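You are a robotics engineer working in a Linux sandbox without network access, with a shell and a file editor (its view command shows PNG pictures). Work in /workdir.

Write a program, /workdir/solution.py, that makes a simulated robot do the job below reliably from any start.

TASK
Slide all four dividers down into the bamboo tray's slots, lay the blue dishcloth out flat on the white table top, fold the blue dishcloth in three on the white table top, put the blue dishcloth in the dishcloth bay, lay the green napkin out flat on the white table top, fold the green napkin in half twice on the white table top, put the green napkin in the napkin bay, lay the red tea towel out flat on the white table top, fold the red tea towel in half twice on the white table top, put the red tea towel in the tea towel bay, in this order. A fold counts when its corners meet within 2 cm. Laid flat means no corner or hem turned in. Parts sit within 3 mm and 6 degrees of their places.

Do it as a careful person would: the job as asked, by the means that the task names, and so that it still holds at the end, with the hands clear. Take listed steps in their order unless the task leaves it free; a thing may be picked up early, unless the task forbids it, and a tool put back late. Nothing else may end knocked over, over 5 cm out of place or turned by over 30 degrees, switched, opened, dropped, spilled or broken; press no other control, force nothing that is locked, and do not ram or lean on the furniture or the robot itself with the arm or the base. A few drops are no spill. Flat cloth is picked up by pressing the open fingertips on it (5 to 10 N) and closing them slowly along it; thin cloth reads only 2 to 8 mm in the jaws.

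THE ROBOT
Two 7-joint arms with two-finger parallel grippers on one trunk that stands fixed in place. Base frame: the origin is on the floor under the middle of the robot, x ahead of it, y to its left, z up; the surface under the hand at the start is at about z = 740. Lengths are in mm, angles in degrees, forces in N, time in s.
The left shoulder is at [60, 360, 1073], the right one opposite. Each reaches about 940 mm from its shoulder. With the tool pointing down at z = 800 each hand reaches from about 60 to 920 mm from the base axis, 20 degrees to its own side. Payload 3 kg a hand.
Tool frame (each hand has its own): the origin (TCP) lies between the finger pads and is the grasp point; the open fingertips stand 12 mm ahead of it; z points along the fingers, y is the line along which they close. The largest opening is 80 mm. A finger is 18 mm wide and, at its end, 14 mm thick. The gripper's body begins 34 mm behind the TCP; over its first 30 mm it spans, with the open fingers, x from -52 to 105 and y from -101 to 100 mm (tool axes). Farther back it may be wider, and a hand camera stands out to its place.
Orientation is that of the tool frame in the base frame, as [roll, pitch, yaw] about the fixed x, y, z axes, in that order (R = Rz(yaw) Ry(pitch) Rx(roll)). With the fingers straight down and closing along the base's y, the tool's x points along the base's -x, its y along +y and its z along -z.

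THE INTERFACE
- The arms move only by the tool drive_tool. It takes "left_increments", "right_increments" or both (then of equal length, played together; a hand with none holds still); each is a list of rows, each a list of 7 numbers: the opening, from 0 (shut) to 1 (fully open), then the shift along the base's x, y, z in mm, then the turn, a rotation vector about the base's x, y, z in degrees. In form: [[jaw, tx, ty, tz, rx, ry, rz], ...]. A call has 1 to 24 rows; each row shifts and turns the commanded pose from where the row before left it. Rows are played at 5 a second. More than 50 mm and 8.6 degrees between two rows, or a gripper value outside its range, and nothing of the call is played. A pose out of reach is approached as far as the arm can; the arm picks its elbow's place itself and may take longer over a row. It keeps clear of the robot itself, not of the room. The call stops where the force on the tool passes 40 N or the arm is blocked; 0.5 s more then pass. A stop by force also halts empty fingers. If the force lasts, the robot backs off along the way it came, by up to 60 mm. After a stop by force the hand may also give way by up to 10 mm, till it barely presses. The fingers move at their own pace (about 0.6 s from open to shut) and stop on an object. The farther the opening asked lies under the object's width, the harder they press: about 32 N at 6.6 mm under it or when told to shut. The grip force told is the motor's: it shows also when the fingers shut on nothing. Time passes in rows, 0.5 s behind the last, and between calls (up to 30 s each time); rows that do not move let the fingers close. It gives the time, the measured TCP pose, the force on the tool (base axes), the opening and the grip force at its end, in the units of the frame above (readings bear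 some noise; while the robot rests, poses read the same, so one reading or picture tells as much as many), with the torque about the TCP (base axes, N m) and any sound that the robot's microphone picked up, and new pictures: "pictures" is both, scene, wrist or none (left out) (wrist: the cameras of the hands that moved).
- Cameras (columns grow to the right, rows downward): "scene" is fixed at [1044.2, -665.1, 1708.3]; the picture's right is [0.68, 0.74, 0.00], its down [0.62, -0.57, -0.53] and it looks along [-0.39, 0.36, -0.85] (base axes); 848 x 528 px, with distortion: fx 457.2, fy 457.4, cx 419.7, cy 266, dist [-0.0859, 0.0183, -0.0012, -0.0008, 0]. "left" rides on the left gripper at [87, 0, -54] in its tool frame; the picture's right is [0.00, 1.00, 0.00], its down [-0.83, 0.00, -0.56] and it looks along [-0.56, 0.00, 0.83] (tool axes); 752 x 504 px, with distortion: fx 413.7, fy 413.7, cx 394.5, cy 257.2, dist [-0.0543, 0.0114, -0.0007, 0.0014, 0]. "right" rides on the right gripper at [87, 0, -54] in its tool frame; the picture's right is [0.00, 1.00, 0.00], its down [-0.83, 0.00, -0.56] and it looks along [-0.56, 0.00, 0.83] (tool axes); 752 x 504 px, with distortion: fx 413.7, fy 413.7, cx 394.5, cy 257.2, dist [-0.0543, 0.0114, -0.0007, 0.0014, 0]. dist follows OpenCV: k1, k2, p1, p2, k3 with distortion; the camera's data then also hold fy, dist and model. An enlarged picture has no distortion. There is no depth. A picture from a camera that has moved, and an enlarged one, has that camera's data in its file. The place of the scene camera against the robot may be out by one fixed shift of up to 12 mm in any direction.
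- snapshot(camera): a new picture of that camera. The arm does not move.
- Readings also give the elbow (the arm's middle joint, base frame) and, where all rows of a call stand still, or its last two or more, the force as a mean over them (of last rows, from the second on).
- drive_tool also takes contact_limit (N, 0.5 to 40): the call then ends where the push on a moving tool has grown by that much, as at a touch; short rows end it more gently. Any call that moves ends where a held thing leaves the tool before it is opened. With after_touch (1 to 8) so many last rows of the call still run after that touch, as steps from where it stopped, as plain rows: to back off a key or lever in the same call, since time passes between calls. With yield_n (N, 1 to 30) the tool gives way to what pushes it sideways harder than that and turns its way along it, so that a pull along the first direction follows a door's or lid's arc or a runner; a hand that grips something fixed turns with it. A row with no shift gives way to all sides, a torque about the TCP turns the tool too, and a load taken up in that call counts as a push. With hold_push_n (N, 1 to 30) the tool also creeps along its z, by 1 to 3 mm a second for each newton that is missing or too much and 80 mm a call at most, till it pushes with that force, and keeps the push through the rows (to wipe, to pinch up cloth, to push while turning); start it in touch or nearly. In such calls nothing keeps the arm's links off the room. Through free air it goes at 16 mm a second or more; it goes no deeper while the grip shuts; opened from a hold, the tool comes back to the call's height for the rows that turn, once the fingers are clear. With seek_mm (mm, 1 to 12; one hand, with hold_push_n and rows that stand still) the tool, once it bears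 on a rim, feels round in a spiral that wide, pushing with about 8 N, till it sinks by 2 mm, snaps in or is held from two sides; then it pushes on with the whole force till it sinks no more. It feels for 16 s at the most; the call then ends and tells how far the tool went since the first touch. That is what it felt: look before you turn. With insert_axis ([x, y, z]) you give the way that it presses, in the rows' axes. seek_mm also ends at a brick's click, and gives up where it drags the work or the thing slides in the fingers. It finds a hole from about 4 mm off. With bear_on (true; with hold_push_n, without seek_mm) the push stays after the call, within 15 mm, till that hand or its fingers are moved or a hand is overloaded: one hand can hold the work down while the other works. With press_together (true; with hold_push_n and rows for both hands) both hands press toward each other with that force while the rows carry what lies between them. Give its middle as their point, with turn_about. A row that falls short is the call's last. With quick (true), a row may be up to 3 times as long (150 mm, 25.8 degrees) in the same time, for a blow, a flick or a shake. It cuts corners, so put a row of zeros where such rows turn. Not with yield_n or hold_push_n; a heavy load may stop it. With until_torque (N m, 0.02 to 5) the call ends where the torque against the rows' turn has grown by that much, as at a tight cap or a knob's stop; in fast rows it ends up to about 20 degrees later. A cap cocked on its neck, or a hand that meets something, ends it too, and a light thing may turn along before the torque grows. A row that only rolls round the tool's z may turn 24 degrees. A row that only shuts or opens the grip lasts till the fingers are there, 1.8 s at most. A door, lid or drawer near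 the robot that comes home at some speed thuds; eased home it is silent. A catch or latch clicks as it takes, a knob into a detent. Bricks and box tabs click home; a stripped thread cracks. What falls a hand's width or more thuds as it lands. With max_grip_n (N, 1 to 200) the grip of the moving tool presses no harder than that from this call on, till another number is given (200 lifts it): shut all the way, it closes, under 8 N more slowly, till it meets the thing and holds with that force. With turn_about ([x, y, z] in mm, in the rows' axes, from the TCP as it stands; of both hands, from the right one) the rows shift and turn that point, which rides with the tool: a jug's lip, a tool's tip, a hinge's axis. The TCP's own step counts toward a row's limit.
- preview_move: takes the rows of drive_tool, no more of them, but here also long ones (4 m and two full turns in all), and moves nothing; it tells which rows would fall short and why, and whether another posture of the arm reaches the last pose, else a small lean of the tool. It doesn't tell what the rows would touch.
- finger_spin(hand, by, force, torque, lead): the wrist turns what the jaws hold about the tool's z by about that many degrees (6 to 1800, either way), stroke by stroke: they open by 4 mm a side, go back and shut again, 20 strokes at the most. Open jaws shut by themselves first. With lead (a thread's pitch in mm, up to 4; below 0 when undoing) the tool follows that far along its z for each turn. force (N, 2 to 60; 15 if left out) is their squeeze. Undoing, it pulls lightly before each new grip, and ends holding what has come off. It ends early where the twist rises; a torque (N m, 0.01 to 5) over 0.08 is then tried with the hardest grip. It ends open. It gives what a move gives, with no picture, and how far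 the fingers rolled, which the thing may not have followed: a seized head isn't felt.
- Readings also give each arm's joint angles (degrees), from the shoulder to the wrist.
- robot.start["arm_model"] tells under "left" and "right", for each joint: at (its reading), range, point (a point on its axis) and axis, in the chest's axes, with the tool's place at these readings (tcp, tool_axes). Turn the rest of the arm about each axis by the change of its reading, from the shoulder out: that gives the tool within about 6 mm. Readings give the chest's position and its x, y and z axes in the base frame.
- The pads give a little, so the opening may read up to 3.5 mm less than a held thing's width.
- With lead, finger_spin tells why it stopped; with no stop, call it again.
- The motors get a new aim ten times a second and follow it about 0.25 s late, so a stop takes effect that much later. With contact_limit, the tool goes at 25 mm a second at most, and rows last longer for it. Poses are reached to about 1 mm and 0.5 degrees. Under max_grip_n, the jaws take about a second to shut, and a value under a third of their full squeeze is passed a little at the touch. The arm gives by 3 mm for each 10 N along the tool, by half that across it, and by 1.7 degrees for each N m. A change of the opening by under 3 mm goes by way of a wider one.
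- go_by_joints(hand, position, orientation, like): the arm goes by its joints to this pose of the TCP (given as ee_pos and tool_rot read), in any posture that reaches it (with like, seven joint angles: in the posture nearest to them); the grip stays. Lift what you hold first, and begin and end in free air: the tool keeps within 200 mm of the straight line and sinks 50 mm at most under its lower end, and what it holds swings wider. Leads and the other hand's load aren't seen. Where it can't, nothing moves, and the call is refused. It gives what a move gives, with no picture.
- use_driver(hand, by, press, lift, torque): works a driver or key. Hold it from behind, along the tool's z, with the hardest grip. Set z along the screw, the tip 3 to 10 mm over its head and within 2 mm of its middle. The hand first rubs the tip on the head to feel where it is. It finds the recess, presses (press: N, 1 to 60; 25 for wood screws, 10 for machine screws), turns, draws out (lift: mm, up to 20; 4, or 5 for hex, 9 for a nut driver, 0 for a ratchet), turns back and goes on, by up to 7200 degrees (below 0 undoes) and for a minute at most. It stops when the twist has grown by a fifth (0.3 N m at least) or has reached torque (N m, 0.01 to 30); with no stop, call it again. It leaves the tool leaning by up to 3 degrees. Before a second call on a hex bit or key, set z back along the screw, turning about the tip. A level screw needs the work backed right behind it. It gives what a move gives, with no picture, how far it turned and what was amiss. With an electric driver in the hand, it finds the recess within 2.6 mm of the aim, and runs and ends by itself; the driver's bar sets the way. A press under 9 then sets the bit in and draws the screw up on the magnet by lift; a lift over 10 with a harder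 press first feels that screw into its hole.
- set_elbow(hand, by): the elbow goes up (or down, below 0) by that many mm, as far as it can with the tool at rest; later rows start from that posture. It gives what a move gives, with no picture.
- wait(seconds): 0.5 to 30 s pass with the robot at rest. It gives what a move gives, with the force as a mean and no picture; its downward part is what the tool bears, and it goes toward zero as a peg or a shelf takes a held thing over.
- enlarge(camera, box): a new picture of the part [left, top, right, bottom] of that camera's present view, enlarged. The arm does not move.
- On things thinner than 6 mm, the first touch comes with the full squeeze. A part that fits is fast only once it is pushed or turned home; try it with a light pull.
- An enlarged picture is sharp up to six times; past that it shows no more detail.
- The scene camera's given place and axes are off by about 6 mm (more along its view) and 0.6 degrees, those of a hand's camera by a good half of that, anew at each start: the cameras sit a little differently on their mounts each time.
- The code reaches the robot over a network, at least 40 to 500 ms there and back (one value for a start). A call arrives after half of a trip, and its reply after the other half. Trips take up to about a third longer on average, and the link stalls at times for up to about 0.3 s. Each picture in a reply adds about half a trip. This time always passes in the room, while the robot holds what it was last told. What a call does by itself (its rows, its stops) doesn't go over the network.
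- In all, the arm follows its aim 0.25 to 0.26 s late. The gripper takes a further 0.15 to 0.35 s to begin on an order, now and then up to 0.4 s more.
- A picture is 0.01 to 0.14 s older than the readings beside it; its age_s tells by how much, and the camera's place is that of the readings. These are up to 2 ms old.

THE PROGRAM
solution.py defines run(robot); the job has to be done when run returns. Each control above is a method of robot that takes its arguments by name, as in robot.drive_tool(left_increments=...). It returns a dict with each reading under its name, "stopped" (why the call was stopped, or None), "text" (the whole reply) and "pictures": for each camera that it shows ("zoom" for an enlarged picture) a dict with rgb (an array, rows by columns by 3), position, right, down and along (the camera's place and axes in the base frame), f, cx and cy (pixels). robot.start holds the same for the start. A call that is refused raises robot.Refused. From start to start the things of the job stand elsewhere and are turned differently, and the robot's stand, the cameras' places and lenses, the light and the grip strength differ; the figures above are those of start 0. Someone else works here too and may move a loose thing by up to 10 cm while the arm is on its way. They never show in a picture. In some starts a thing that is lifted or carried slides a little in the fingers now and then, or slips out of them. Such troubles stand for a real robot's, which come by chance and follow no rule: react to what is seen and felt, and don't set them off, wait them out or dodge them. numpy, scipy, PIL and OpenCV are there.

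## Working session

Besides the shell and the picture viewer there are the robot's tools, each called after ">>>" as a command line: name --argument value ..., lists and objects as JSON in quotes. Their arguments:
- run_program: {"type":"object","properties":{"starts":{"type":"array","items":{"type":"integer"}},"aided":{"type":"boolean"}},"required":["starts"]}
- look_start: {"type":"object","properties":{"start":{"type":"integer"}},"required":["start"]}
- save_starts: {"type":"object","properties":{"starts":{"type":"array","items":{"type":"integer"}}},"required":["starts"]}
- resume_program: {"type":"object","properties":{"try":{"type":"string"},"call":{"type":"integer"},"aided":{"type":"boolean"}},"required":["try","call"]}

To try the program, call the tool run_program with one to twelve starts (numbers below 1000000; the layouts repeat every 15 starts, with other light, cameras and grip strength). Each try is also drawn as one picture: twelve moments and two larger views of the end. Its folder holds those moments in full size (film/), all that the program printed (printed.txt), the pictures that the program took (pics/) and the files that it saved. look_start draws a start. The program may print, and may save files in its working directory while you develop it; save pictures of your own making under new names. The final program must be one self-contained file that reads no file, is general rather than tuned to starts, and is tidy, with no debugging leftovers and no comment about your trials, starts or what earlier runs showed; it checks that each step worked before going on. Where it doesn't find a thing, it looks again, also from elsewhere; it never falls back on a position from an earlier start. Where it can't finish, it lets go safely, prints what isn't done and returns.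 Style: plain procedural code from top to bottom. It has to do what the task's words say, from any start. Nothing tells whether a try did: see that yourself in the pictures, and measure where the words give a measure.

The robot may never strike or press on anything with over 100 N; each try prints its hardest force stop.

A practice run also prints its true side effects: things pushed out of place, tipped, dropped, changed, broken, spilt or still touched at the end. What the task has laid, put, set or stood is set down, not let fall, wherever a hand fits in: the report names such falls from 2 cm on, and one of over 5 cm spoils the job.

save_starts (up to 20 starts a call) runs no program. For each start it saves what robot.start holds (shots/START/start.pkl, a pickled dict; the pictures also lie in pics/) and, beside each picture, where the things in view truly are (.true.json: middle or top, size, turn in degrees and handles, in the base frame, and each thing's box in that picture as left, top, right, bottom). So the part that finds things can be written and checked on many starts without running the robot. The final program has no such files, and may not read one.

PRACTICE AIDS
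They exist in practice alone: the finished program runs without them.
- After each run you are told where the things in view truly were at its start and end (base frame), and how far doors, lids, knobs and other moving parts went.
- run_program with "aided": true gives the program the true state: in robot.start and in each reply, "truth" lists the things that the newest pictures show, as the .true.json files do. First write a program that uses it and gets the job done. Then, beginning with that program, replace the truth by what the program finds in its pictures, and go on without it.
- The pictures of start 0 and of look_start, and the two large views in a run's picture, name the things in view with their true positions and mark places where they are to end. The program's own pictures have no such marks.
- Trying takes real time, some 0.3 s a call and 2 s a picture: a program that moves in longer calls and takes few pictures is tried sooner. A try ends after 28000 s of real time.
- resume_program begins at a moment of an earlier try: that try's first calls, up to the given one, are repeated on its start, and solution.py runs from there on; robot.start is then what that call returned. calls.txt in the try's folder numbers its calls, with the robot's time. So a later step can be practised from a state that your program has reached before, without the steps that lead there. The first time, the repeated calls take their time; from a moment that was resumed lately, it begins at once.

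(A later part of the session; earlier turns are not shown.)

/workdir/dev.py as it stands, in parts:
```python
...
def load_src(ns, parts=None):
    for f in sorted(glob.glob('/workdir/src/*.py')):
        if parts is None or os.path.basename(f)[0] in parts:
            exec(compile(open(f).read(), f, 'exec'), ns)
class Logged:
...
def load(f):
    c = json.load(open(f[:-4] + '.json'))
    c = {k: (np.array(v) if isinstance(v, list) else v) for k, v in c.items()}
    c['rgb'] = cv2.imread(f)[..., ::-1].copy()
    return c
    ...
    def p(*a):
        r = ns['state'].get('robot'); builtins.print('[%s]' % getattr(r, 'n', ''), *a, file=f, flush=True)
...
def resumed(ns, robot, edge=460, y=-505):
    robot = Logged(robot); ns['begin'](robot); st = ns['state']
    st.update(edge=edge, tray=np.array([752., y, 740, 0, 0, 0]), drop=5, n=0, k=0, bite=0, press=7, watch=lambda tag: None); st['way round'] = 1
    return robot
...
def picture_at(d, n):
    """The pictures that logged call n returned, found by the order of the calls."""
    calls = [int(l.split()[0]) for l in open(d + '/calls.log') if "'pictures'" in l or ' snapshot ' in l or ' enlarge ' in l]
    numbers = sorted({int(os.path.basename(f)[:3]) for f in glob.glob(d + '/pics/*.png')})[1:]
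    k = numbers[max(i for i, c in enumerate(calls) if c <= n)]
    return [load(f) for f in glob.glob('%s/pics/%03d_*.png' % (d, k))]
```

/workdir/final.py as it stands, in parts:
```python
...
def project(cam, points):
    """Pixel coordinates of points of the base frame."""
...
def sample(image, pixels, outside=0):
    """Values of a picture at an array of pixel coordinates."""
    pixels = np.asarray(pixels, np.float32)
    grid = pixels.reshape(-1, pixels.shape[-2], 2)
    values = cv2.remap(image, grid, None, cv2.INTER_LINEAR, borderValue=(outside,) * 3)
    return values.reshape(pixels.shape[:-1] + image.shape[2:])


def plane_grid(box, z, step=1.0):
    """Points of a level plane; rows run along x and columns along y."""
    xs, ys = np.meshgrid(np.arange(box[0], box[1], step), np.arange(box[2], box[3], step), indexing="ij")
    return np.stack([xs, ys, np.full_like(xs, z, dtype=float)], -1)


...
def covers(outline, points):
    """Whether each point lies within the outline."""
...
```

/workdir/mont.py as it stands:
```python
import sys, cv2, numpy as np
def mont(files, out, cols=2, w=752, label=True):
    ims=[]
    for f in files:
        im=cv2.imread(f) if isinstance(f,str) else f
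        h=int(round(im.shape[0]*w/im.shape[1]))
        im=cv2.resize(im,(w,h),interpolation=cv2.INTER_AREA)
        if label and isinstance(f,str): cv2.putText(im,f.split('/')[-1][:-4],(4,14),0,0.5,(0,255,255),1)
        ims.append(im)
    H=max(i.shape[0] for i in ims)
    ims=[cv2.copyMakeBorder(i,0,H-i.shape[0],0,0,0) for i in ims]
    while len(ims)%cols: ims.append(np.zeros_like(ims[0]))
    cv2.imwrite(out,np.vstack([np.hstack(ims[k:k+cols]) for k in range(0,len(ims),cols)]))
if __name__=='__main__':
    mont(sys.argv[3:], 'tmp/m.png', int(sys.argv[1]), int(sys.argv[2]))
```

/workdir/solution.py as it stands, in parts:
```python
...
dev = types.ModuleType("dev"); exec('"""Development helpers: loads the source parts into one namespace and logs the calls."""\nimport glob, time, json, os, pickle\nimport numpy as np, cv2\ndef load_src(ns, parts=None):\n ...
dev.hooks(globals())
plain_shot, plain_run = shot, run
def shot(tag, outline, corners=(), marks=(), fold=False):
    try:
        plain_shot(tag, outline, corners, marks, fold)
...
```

```bash
cd /workdir && cat src/b_camera.py src/e_outline.py src/i_run.py; grep -n "def close_up" -A16 dev.py; grep -n "def picture_at" -A16 dev.py
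```

```text
# ---------------------------------------------------------------- cameras

def project(cam, points):
    """Pixel coordinates of points of the base frame."""
    d = np.asarray(points, float) - cam["position"]
    depth = np.maximum(d @ cam["along"], 1.0)
    x, y = np.clip(d @ cam["right"] / depth, -1.4, 1.4), np.clip(d @ cam["down"] / depth, -1.4, 1.4)
    if cam.get("dist") is not None:
        k1, k2, p1, p2, k3 = cam["dist"]
        r2 = x * x + y * y
        gain = 1 + r2 * (k1 + r2 * (k2 + r2 * k3))
        x, y = (x * gain + 2 * p1 * x * y + p2 * (r2 + 2 * x * x),
                y * gain + p1 * (r2 + 2 * y * y) + 2 * p2 * x * y)
    return np.stack([cam["f"] * x + cam["cx"], cam.get("fy", cam["f"]) * y + cam["cy"]], -1)


def sample(image, pixels, outside=0):
    """Values of a picture at an array of pixel coordinates."""
    pixels = np.asarray(pixels, np.float32)
    grid = pixels.reshape(-1, pixels.shape[-2], 2)
    values = cv2.remap(image, grid, None, cv2.INTER_LINEAR, borderValue=(outside,) * 3)
    return values.reshape(pixels.shape[:-1] + image.shape[2:])


def plane_grid(box, z, step=1.0):
    """Points of a level plane; rows run along x and columns along y."""
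    xs, ys = np.meshgrid(np.arange(box[0], box[1], step), np.arange(box[2], box[3], step), indexing="ij")
    return np.stack([xs, ys, np.full_like(xs, z, dtype=float)], -1)


def remounted(cam, mount):
    """The camera shifted and turned in its own axes by three lengths and three angles."""
    axes = np.column_stack([cam["right"], cam["down"], cam["along"]])
    turned = axes @ Rotation.from_rotvec(mount[3:], degrees=True).as_matrix()
    return {**cam, "position": cam["position"] + axes @ mount[:3],
            "right": turned[:, 0], "down": turned[:, 1], "along": turned[:, 2]}


def finger_mask(cam, gap):
    """The pixels of a hand's camera that its own fingers may cover."""
    c, s = math.cos(math.radians(CAMERA_PITCH)), math.sin(math.radians(CAMERA_PITCH))
    own = {**cam, "position": CAMERA_IN_TOOL, "right": np.array([0.0, 1.0, 0.0]),
           "down": np.array([-c, 0.0, -s]), "along": np.array([-s, 0.0, c])}
    mask = np.zeros(cam["rgb"].shape[:2], np.uint8)
    for side in (-1, 1):
        corners = [(x, side * (gap / 2 + y), z) for x in (-12, 12)
                   for y, z in ((-4, 14), (17, 14), (-4, -10), (18, -3), (4, -30), (38, -30))]
        cv2.fillConvexPoly(mask, cv2.convexHull(np.int32(project(own, corners))), 1)
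    return mask > 0


def make_view(camera, cam, valid):
    """A picture with the table's colour taken as white; valid marks the pixels that can be trusted."""
    rgb = cam["rgb"].astype(np.float32) + 4
    spread = np.log(rgb.max(2) / rgb.min(2))
    light = rgb.mean(2)
    bright = valid & (light > 0.6 * np.percentile(light[valid], 90)) & (rgb.max(2) < 250)
    pale = bright & (spread < np.clip(np.percentile(np.r_[spread[bright], 0], 15) + 0.1, 0.33, 0.55))
    if pale.sum() > 2000:
        state["white"][camera] = np.median(rgb[pale], 0)
    colour = (rgb / state["white"].get(camera, np.percentile(light, 90))).astype(np.float32)
    # An overexposed channel is at least as bright as the others, and red outshines green on anything yellowish.
    least = np.repeat(colour.max(2, keepdims=True), 3, 2)
    least[..., 0] = np.maximum(least[..., 0], colour[..., 1] * (colour[..., 1] / colour[..., 2]) ** 0.6)
    colour = np.where(rgb > 252, least, colour)
    logs = np.log(cv2.GaussianBlur(colour, (0, 0), 0.7))
    return {**cam, "colour": colour, "logs": logs, "valid": valid.astype(np.float32)}


def view_of(hand):
    """The newest picture of a hand's camera, ready for measuring."""
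    picture = state["reply"]["pictures"].get(hand) or state["robot"].snapshot(camera=hand)["pictures"][hand]
    cam = remounted(picture, state["mount"][hand])
    return make_view(hand, cam, ~finger_mask(cam, opening(hand)))


def scene_view(corners):
    """A new picture of the scene camera, ready for measuring the part of the table within these corners."""
    cam = state["robot"].snapshot(camera="scene")["pictures"]["scene"]
    within = cv2.fillConvexPoly(np.zeros(cam["rgb"].shape[:2], np.uint8), np.int32(project(cam, corners)), 1)
    return make_view("scene", cam, within > 0)


def look(hand, target, height, yaw, *others, tilts=(0, 12, 24, 34)):
    """Bring a hand's camera over the target and take a picture; others are waypoints of the other hand."""
    go(both(way(hand, *viewpoint(hand, target, height, yaw, tilts), 80, speed=450), *others), pictures="wrist")
    return view_of(hand)


def seen(view, points):
    return sample(view["valid"], project(view, points)) > 0.99


def hue_and_depth(logs):
    """The hue (0 is red, 45 orange, 90 yellow) and the depth of a colour, whatever the light on it."""
    red, yellow = logs[..., 0] - logs[..., 1], logs[..., 1] - logs[..., 2]
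    return np.degrees(np.arctan2(yellow, red)), np.hypot(red, yellow)


def is_bamboo(logs):
    hue, depth = hue_and_depth(logs)
    return (hue > 47) & (hue < 80) & (depth > 0.3)


def is_walnut(logs, yellowest=44):
    hue, depth = hue_and_depth(logs)
    return (hue > 8) & (hue < yellowest) & (depth > 0.17)


def is_table(logs):
    return (np.ptp(logs, axis=-1) < 0.22) & (logs.mean(-1) > -1.1)


def table_map(views, box, z, step, test):
    """Per point of a level plane, the share of the pictures showing it in which it passes the test; nan if none does."""
    grid = plane_grid(box, z, step)
    votes, count = 0.0, 0.0
    for view in views:
        pixels = project(view, grid)
        shown = sample(view["valid"], pixels) > 0.99
        votes, count = votes + shown * test(sample(view["logs"], pixels)), count + shown
    return np.where(count > 0, votes / np.maximum(count, 1), np.nan)


# ---------------------------------------------------------------- seeing the cloths

# For each cloth: the range of its hue and the least depth of its colour, its short and long side, the length of outline
# that gives a hem's direction, the fingers' gap that pinches up one layer, how far beside a corner it is taken so that
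# its other corners don't hang on one another, the least opening on a pinch of two layers, and whether it is folded in three.
CLOTHS = {
    "blue dishcloth": dict(hue=(-160, -100), depth=0.24, sides=(250, 250), leg=12, gap=49, beside=0, double=6.0, thirds=True),
    "green napkin": dict(hue=(105, 165), depth=0.2, sides=(250, 250), leg=12, gap=42, beside=58, double=2.15, thirds=False),
    "red tea towel": dict(hue=(-20, 20), depth=0.15, sides=(260, 370), leg=24, gap=42, beside=0, double=2.9, thirds=False),
}


def colour_test(name):
    def test(logs):
        hue, depth = hue_and_depth(logs)
        low, high = CLOTHS[name]["hue"]
        return (hue > low) & (hue < high) & (depth > CLOTHS[name]["depth"]) & (logs.max(-1) > -1.7)
    return test


def divider_mask(view):
    """The pixels that show the dividers in the tray, whose wood can pass for red."""
    mask = np.zeros(view["valid"].shape, np.uint8)
    for box, _ in tray_shape()[len(TRAY):]:
        corners = placed(state["tray"], list(itertools.product(*(np.reshape(box, (3, 2)) + [-3, 3]))))
        cv2.fillConvexPoly(mask, cv2.convexHull(np.int32(project(view, corners))), 1)
    return mask


def outline_of(view, name, z=TABLE + 2):
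    """The cloth's outline, anticlockwise in steps of 1 mm, and for each point whether the picture is cut off there."""
    x, y = view["position"][:2]
    box = (state["edge"] - 90, 1160, max(y - 620, state["tray"][1] - 200), min(y + 620, state["tray"][1] + 1120))
    pixels = project(view, plane_grid(box, z))
    shown = sample(view["valid"], pixels) > 0.99
    mask = cv2.morphologyEx(np.uint8(colour_test(name)(sample(view["logs"], pixels)) & shown), cv2.MORPH_OPEN, np.ones((2, 2)))
    if name == "red tea towel":
        mask[sample(divider_mask(view), pixels) > 0] = 0
        mask = cv2.morphologyEx(mask, cv2.MORPH_CLOSE, cv2.getStructuringElement(cv2.MORPH_ELLIPSE, (45, 45)))
    contours = cv2.findContours(mask, cv2.RETR_EXTERNAL, cv2.CHAIN_APPROX_NONE)[0]
    if not contours or max(map(cv2.contourArea, contours)) < 600:
        return None, None
    cells = max(contours, key=cv2.contourArea)[:, 0, ::-1]
    cut = cv2.erode(np.uint8(shown), np.ones((7, 7)), borderValue=0)[tuple(cells.T)] == 0
    points = ndimage.gaussian_filter1d(cells + [box[0] - 0.5, box[2] - 0.5], 1.0, axis=0, mode="wrap")
    run = np.r_[0, np.cumsum(np.linalg.norm(np.diff(points, axis=0), axis=1))]
    steps = np.arange(0, run[-1] + 0.5)
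    outline = np.column_stack([np.interp(steps, run, points[:, 0]), np.interp(steps, run, points[:, 1]), 0 * steps + z])
    return outline, np.interp(steps, run, cut) > 0


def area_of(outline):
    return cv2.contourArea(np.float32(outline[:, :2]))


def middle_of(outline):
    moments = cv2.moments(np.float32(outline[:, :2]))
    return np.array([moments["m10"] / moments["m00"], moments["m01"] / moments["m00"], TABLE])


def corners_of(outline, cut, span=12):
    """The outline's corners, those most like a true corner of the cloth first.

    Each has its tip, the bearing that leads from there into the cloth, its angle and its rating from 0 to 1."""
    def shifted(k):
        return np.roll(outline, -k, 0)

    ahead, behind = shifted(9) - outline, outline - shifted(-9)
    bend = np.degrees(np.arctan2(np.cross(behind, ahead)[:, 2], (ahead * behind).sum(1)))
    peaks = (bend == ndimage.maximum_filter1d(bend, 17, mode="wrap")) & (bend > 35)
    corners = []
    for i in np.flatnonzero(peaks & ~ndimage.maximum_filter1d(cut, 21, mode="wrap")):
        lines, straight = [], []
        for side in (1, -1):
            leg = outline.take(i + side * np.arange(3, 60), 0, mode="wrap")
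            start, direction = leg[:span].mean(0), unit(leg[span - 3:span + 1].mean(0) - leg[:4].mean(0))
            astray = np.abs(np.cross(leg - start, direction)[:, 2]) > span / 12 + 0.12 * np.arange(len(leg))
            lines.append((start, direction))
            straight.append(3 + np.r_[astray, True].argmax())
        (a, u), (b, v) = lines
        angle = (bearing(v) - bearing(u)) % 360
        if 10 < angle < 150:
            tip = a + u * np.cross(b - a, v)[2] / np.cross(u, v)[2]
            blunt = np.linalg.norm(outline - tip, axis=1).min() * math.sin(math.radians(angle / 2)) / 0.7
            rating = (math.exp(-((angle - 88) / (45 if angle < 88 else 25)) ** 2) * math.exp(-(max(blunt - span / 10, 0) / 1.8) ** 2)
                      * min(1, min(straight) / 28) * min(1, 0.4 + sum(straight) / 150))
            corners.append({"tip": outline[i], "inward": bearing(u) + angle / 2, "angle": angle, "rating": rating})
    return sorted(corners, key=lambda c: -c["rating"])


def covers(outline, points):
    """Whether each point lies within the outline."""
    origin = outline[:, :2].min(0) - 2
    mask = np.zeros(np.int32(np.ptp(outline[:, :2], axis=0) + 5), np.uint8)
    cv2.fillPoly(mask, [np.int32(outline[:, 1::-1] - origin[::-1] + 0.5)], 1)
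    cells = np.clip(np.int32(np.asarray(points)[..., :2] - origin + 0.5), 0, np.array(mask.shape) - 1)
    return mask[cells[..., 0], cells[..., 1]] > 0


def quadrangle_of(outline):
    """The corners (near right, far right, far left, near left) in which the outline's four sides would meet."""
    box = np.array([at(p, outline[0, 2]) for p in cv2.boxPoints(cv2.minAreaRect(np.float32(outline[:, :2])))])
    box = box[np.argsort([bearing(p - box.mean(0)) for p in box])]
    box = np.roll(box, -np.argmin(box[:, 0] + box[:, 1]), 0)
    for _ in range(2):
        sides = np.roll(box, -1, 0) - box
        lengths = np.linalg.norm(sides, axis=1)
        along = ((outline[:, None] - box) * sides).sum(2) / lengths ** 2
        nearest = np.abs(np.cross(outline[:, None] - box, sides)[..., 2] / lengths).argmin(1)
        lines = []
        for k in range(4):
            points = outline[(nearest == k) & (np.abs(along[:, k] - 0.5) < 0.44), :2]
            if len(points) < 10:
                return box
            line = cv2.fitLine(np.float32(points), cv2.DIST_HUBER, 1.5, 0.01, 0.01).ravel()
            lines.append((at(line[2:], outline[0, 2]), at(line[:2], 0)))
        crossings = [(a, u, b, v, np.cross(u, v)[2]) for (a, u), (b, v) in zip(lines[-1:] + lines[:-1], lines)]
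        if min(abs(c[4]) for c in crossings) < 0.5:
            return box
        box = np.array([a + u * np.cross(b - a, v)[2] / sine for a, u, b, v, sine in crossings])
    return box


def side_lengths(corners):
    """The lengths of the right, far, left and near side."""
    return np.linalg.norm(np.roll(corners, -1, 0) - corners, axis=1)


def departure(outline, corners):
    """How far the outline strays from the quadrangle, and the quadrangle's corners from the outline."""
    polygon = np.float32(corners[:, :2])
    astray = max(abs(cv2.pointPolygonTest(polygon, tuple(map(float, p[:2])), True)) for p in outline[::3])
    return astray, max(np.linalg.norm(outline - c, axis=1).min() for c in corners)


def seen_along(corners, direction):
    """The same corners, beginning with the side that runs most nearly along this bearing."""
    sides = np.roll(corners, -1, 0) - corners
    return np.roll(corners, -np.argmax(sides @ heading(direction) / side_lengths(corners)), 0)


def inner_points(outline):
    """Points of the table within the outline, and how far in each of them is."""
    low, high = outline.min(0) - 4, outline.max(0) + 4
    grid = plane_grid((low[0], high[0], low[1], high[1]), TABLE, 2.0)
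    depths = 2 * ndimage.distance_transform_edt(covers(outline, grid))
    return grid[depths > 0], depths[depths > 0]


def weave_of(view, outline, place):
    """The bearing, give or take right angles, along which the cloth's checks run near a place."""
    points, depths = inner_points(outline)
    points = points[np.argsort(np.linalg.norm(points - place, axis=1) + 1000 * (depths < 7))[:900]] + 2 * UP
    shade = [sample(view["logs"], project(view, points + 3 * heading(angle)))[:, 1] for angle in (0, 180, 90, 270)]
    slopes = shade[0] - shade[1] + 1j * (shade[2] - shade[3])
    return np.angle((slopes ** 4 / (np.abs(slopes) ** 2 + 1e-9)).sum(), deg=True) / 4


# ---------------------------------------------------------------- the job

def do_job():
    """Work through the job in its order, till a step can't be done."""
    state["home"] = state["tray"].copy()
    done = put_in_dividers()
    put_tray_back()
    calibrate_left_camera()
    for name in CLOTHS:
        if done:
            note("CLOTH", name)
            done = put_away(name) == "in its bay"
            note("RESULT", name, done)
            put_tray_back()


def left_undone():
    """Take a last look at the tray, and list what isn't as the job asks."""
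    view, undone = locate_tray(), []
    if view is None:
        return ["the last check, since the tray wasn't found"]
    edges = [len(fit_outline([view], [divider], state["tray"], (2,), free=[])[1]) for divider in tray_shape()[len(TRAY):]]
    note("edges", edges)
    if len(edges) < 4 or min(edges) < 8:
        undone.append("slide all four dividers into the tray's slots")
    for name in CLOTHS:
        outline, _ = see_cloth(name, bay_place(name), 400)
        shot("last", outline, fold=True)
        if outline is None or stage_of(name, outline, 20) != "in its bay":
            undone.append(f"lay out and fold the {name} and put it in its bay")
    return undone


def run(robot):
    begin(robot)
    undone = ["the whole job, since the tray wasn't found"]
    try:
        if survey():
            do_job()
            undone = left_undone()
    except robot.Refused as refusal:
        undone = [f"the rest of the job, since a move was refused: {refusal}"]
        set_down_cloth()
    go(both(*map(park, HANDS)))
    for step in undone:
        print("Not done:", step)
154:    def close_up(p, half, tag):
155-        hand = [h for h in ns['HANDS'] if h in st['reply'].get('pictures', {})]
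156-        if 'view' not in st or not st.get('close ups'): return
157-        hand = min(ns['HANDS'], key=lambda h: np.linalg.norm(ns['position'](h) - st['view']['position']))
158-        c = ns['project'](st['view'], np.array(p, float)); c = np.clip(c, [half, half * 0.67], [752 - half, 504 - half * 0.67])
159-        r = st['robot'].enlarge(camera=hand, box=[int(c[0] - half), int(c[1] - half * 0.67), int(c[0] + half), int(c[1] + half * 0.67)])
160-        cv2.imwrite('c%02d%s.png' % (st['n'], tag), r['pictures']['zoom']['rgb'][..., ::-1])
161-    ns.update(close_up=close_up, flaw=lambda p: close_up(p, 70, 'w'))
162-    ns.update(note=note, print=note, view_of=view_of, shot=shot, watch=watch)
163-
164-def drop_cloth(ns, name):
165-    """Practice only: get a cloth out of the way, wherever it is."""
166-    st, go, way, at = ns['state'], ns['go'], ns['way'], ns['at']
167-    ns['set_down_cloth']()
168-    for _ in range(2):
169-        outline, _ = ns['see_cloth'](name, ns['work_place'](650), 520)
170-        if outline is None: return
177:def picture_at(d, n):
178-    """The pictures that logged call n returned, found by the order of the calls."""
179-    calls = [int(l.split()[0]) for l in open(d + '/calls.log') if "'pictures'" in l or ' snapshot ' in l or ' enlarge ' in l]
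180-    numbers = sorted({int(os.path.basename(f)[:3]) for f in glob.glob(d + '/pics/*.png')})[1:]
181-    k = numbers[max(i for i, c in enumerate(calls) if c <= n)]
182-    return [load(f) for f in glob.glob('%s/pics/%03d_*.png' % (d, k))]
```

```bash
cd /workdir && grep -n "^def pinch_corners" -A42 src/g_flatten.py; python3 mont.py 6 320 runs/042_start218/r1[2-9].png runs/042_start218/r2[0-3].png runs/042_start224/r1[2-7].png runs/042_start216/r0[7-9].png runs/042_start216/r11.png runs/042_start216/r13.png runs/042_start216/r16.png runs/042_start216/r18.png runs/042_start216/r20.png runs/042_start216/r22.png runs/042_start219/r07.png runs/042_start219/r09.png; sed -n '/shot 12 /,/shot 19 /p' runs/042_start218/notes.txt | cut -c1-200
```

```text
125:def pinch_corners(chosen, shunned):
126-    """Pinch the chosen corners and try the hold. Gives the rating of what each hand holds; a missed place is shunned."""
127-    gaps = {hand: corner["gap"] for hand, (corner, _) in chosen.items()}
128-    pinch({hand: pose for hand, (_, pose) in chosen.items()}, gaps)
129-    arrived = {hand: np.linalg.norm(position(hand) - spot) < 35 for hand, (_, (spot, _)) in chosen.items()}
130-    rise(chosen, 30)
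131-    note("held", {hand: (opening(hand), round(math.degrees(math.acos(min(-aim(hand)[1][2, 2], 1))))) for hand in chosen})
132-    missed = [hand for hand in chosen if not has_cloth(hand)]
133-    for hand in missed:
134-        shunned += [chosen[hand][0]["tip"]] * (1 if arrived[hand] else 4)
135-    let_go(missed, max(gaps.values()))
136-    return {hand: corner["rating"] for hand, (corner, _) in chosen.items() if hand not in missed}
137-
138-
139-def take_up(name, outline, cut, shunned, layered, tries):
140-    """Take a lying cloth by two corners, by one, or anywhere; the choice varies from try to try.
141-
142-    Gives for each hand that has hold how surely that is a true corner."""
143-    share = area_of(outline) / np.prod(CLOTHS[name]["sides"])
144-    doubled = layered and share < 0.65
145-    creases = middle_of(outline) + 60 * doubled * heading(60)
146-    corners = blunt_corners(outline) if has_dog_ear(name, outline) else corners_from(name, outline, cut, creases)
147-    rate(name, corners, shunned, doubled or (share > 0.9 and tries % 3 == 0 < tries))
148-    chosen = (not doubled and tries % 5 != 4 and best_pair(name, corners)) or best_single(corners, 5 if doubled else 0.75)
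149-    shot("take %s %.2f" % (tries, share), outline, corners, [c["tip"] for c, _ in chosen.values()])
150-    if chosen and not (doubled and tries % 2):
151-        return {hand: rating * (0.2 if doubled else 1) for hand, rating in pinch_corners(chosen, shunned).items()}
152-    hand = take_heap(outline, outline[0] if doubled else middle_of(outline))
153-    return {hand: 0} if hand else {}
154-
155-
156-def lean_back(hand, yaw):
157-    """The waypoint at which a hand that holds the cloth leaves room for the other one."""
158-    p = aim(hand)[0]
159-    return carry(hand, at(p, TABLE + 38 + 32 * inside_tray(p, 130)), tool(yaw, 20, yaw))
160-
161-
162-def corner_of_tail(name, outline, cut, holder, shunned, on_top):
163-    """The corner to take of a cloth that was drawn out by one hand, as best_partner gives it."""
164-    held, (short, long) = at(position(holder), TABLE), CLOTHS[name]["sides"]
165-    corners = rate(name, corners_from(name, outline, cut, held), shunned, on_top)
166-    by_corner = np.linalg.norm(outline - held, axis=1).max() > 0.765 * math.hypot(short, long)
167-    for corner in corners:
[170 427] shot 12 take 0 0.26 area 16433 at [ 762.9 -539.7] [126.5 127.9 125.1 140.1] [10.4 13.6]
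[174 442] pinch {'right': [70, 760.9, 6.2]}
[179 460] shot 13 partner False area 7885 at [ 707.6 -198.3] [118.7  38.1  82.9 156.3] [22.7 28. ]
[184 480] shot 14 partner True area 7867 at [ 708.3 -198.9] [124.1  33.5  83.5 164.4] [24.6 30.8]
[188 488] shot 15 take 1 0.16 area 10309 at [ 708.8 -214.1] [ 88.8 149.2 149.6  55.8] [ 9.2 16.4]
[188 488] unwind right [-85.9, 22.8, 129.4, 132.4, -57.0, 49.0, -104.0]
[193 505] pinch {'right': [70, 756.0, 4.0]}
[197 520] shot 16 partner False area 5422 at [ 717.5 -190.2] [ 51.  121.3  44.1  94.4] [22.7  5.4]
[202 540] shot 17 partner True area 5542 at [ 721.5 -186.7] [ 53.2 130.9  59.7  83.3] [28.2 10.5]
[206 548] shot 18 take 2 0.16 area 10101 at [ 720.8 -216.5] [ 76.7 164.6  72.7 123.3] [23.3 11.5]
[206 548] unwind right [-20.8, -26.3, 56.1, 136.8, 2.2, 29.9, -143.8]
[211 566] pinch {'right': [42, 754.2, 4.2]}
[212 567] held {'right': [4.1, 0]}
[216 582] shot 19 partner False area 10897 at [ 704.2 -149.8] [ 96.9 171.4  96.9 171.4] [42.7 44.3]
```

View /workdir/tmp/m.png

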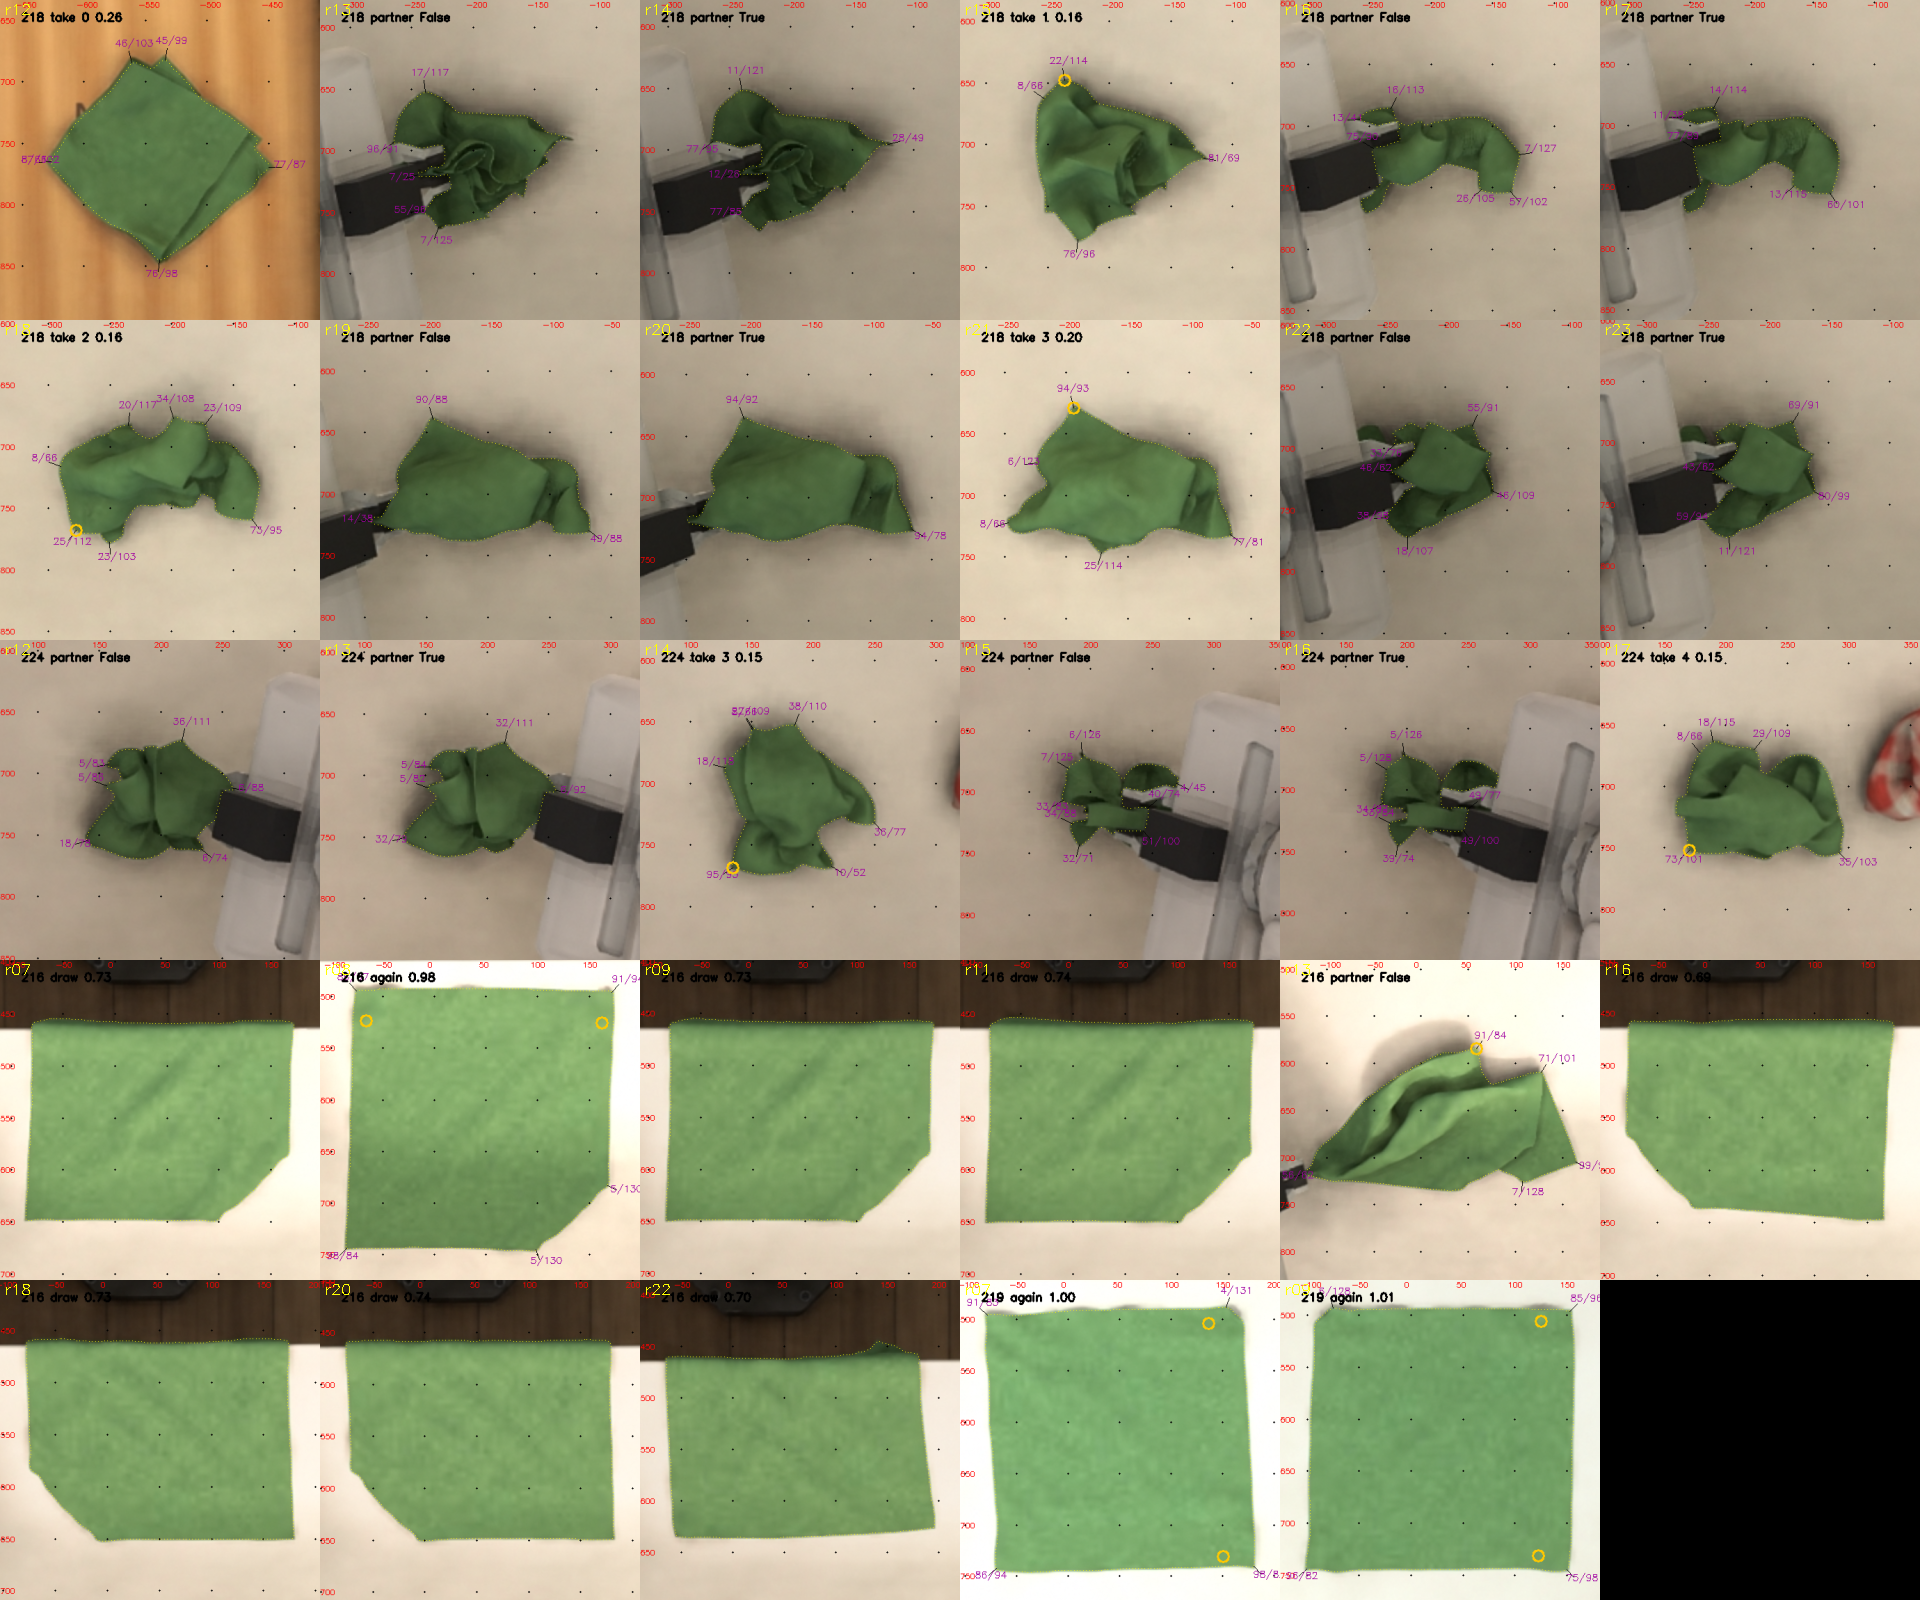

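```bash
cd /workdir && grep -E "again" runs/042_start216/notes.txt | cut -c1-160; cat > tmp/seam.py <<'EOF'
import sys,glob,re,cv2,numpy as np,os,pickle
sys.path.insert(0,'/workdir')
import dev
ns={}; dev.load_src(ns); st=ns['state']
items=[]
for d in sorted(glob.glob('runs/04[012]_start*')):
    cloth=''
    for l in open(d+'/notes.txt'):
        if 'CLOTH' in l: cloth=l.split('CLOTH ')[1].strip()
        m=re.match(r'\[(\d+) \d+\] shot (\d+) (folded.*? > (?:folded|in its bay)) area \d+ at \[(.*?)\]',l)
        if not m or 'blue' in cloth or not cloth: continue
        try:
            c=int(m[1]); mid=np.array(m[4].split(),float)
            wide=[p for p in dev.picture_at(d,c) if p.get('dist') is not None]
            wide=min(wide,key=lambda p:np.linalg.norm(np.array(p['position'])[:2]-mid))
            z=dev.picture_at(d,c+1)[0]
            if z.get('dist') is not None and np.any(z['dist']): continue
            st.update(white={},edge=460,tray=np.array([752,-555,740,0,0,0.]),filled=[]); st['way round']=1
            v=ns['make_view']('x',wide,~ns['finger_mask'](wide,80))
            keep=np.zeros(v['valid'].shape,np.uint8)
            h=(80,130) if 'bay' in m[3] else (160,160)
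            cv2.fillConvexPoly(keep,np.int32(ns['project'](v,[[mid[0]+a*h[0],mid[1]+b*h[1],745] for a,b in((-1,-1),(1,-1),(1,1),(-1,1))])),1); v['valid']*=keep
            o,_=ns['outline_of'](v,cloth,749 if 'bay' in m[3] else 742)
            items.append((d[5:8]+' '+d[-3:]+' #'+m[2],cloth,m[3],z,o))
        except Exception as e: print(d,m[2],repr(e))
pickle.dump(items,open('tmp/seam.pkl','wb')); print(len(items),sum('red' in i[1] for i in items))
EOF
python3 tmp/seam.py
cat > tmp/seam2.py <<'EOF'
import sys,cv2,numpy as np,pickle
from scipy import ndimage
sys.path.insert(0,'/workdir')
import dev
dev.load_src(globals())
ims=[]
for tag,cloth,stage,zoom,outline in pickle.load(open('tmp/seam.pkl','rb')):
    if sys.argv[1] not in cloth or stage=='folded > folded': continue
    low,high=outline.min(0)-4,outline.max(0)+4
    grid=plane_grid((low[0],high[0],low[1],high[1]),outline[0,2],0.5)
    depths=ndimage.distance_transform_edt(covers(outline,grid))/2
    rgb=sample(zoom['rgb'],project(zoom,grid))
    light=np.log(cv2.GaussianBlur(np.float32(rgb.max(2))+4,(0,0),1.0))
    dark=cv2.morphologyEx(light,cv2.MORPH_BLACKHAT,cv2.getStructuringElement(cv2.MORPH_ELLIPSE,(11,11)))
    thr=float(sys.argv[2])
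    lab,n=ndimage.label((dark>thr)&(depths>4),np.ones((3,3)))
    best=0; im=np.uint8(np.clip(rgb[...,::-1]*(170/np.median(rgb.max(2)[depths>4])),0,255)).copy()
    for k,s in enumerate(ndimage.find_objects(lab),1):
        if np.hypot(*lab[s].shape)>2*float(sys.argv[3]):
            best=max(best,depths[lab==k].max()); im[lab==k]=(255,0,255)
    im=cv2.resize(im,(235,235),interpolation=cv2.INTER_AREA); cv2.putText(im,tag+' %.0f'%best,(3,15),0,0.55,(255,0,0),2); ims.append(im)
print(len(ims)); ims=ims[-56:]
while len(ims)%8: ims.append(ims[0]*0)
cv2.imwrite('tmp/m_%s.png'%sys.argv[1],np.vstack([np.hstack(ims[i:i+8]) for i in range(0,len(ims),8)]))
EOF
python3 tmp/seam2.py green 0.07 30; python3 tmp/seam2.py red 0.06 30
```

```text
[84 228] shot 6 again 0.94 area 58973 at [615.6  22.6] [248.  244.7 245.6 245.3] [27.1 38.1]
[104 272] shot 8 again 0.98 area 61062 at [618.2  43.8] [252.1 247.5 248.9 252.8] [27.4 38.7]
[124 314] shot 10 again 0.98 area 61296 at [618.1  46.1] [251.4 247.7 251.  254.1] [27.8 39.5]
[179 446] shot 15 again 0.94 area 58665 at [613.9  81.5] [231.6 247.7 251.4 249.5] [25.3 35. ]
[199 493] shot 17 again 0.97 area 60617 at [618.   39.8] [247.  242.4 252.9 255.3] [26.6 36.3]
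[219 540] shot 19 again 0.98 area 61380 at [617.   50.9] [246.  248.6 256.5 252.2] [25.6 36.3]
78 24
46
24
```

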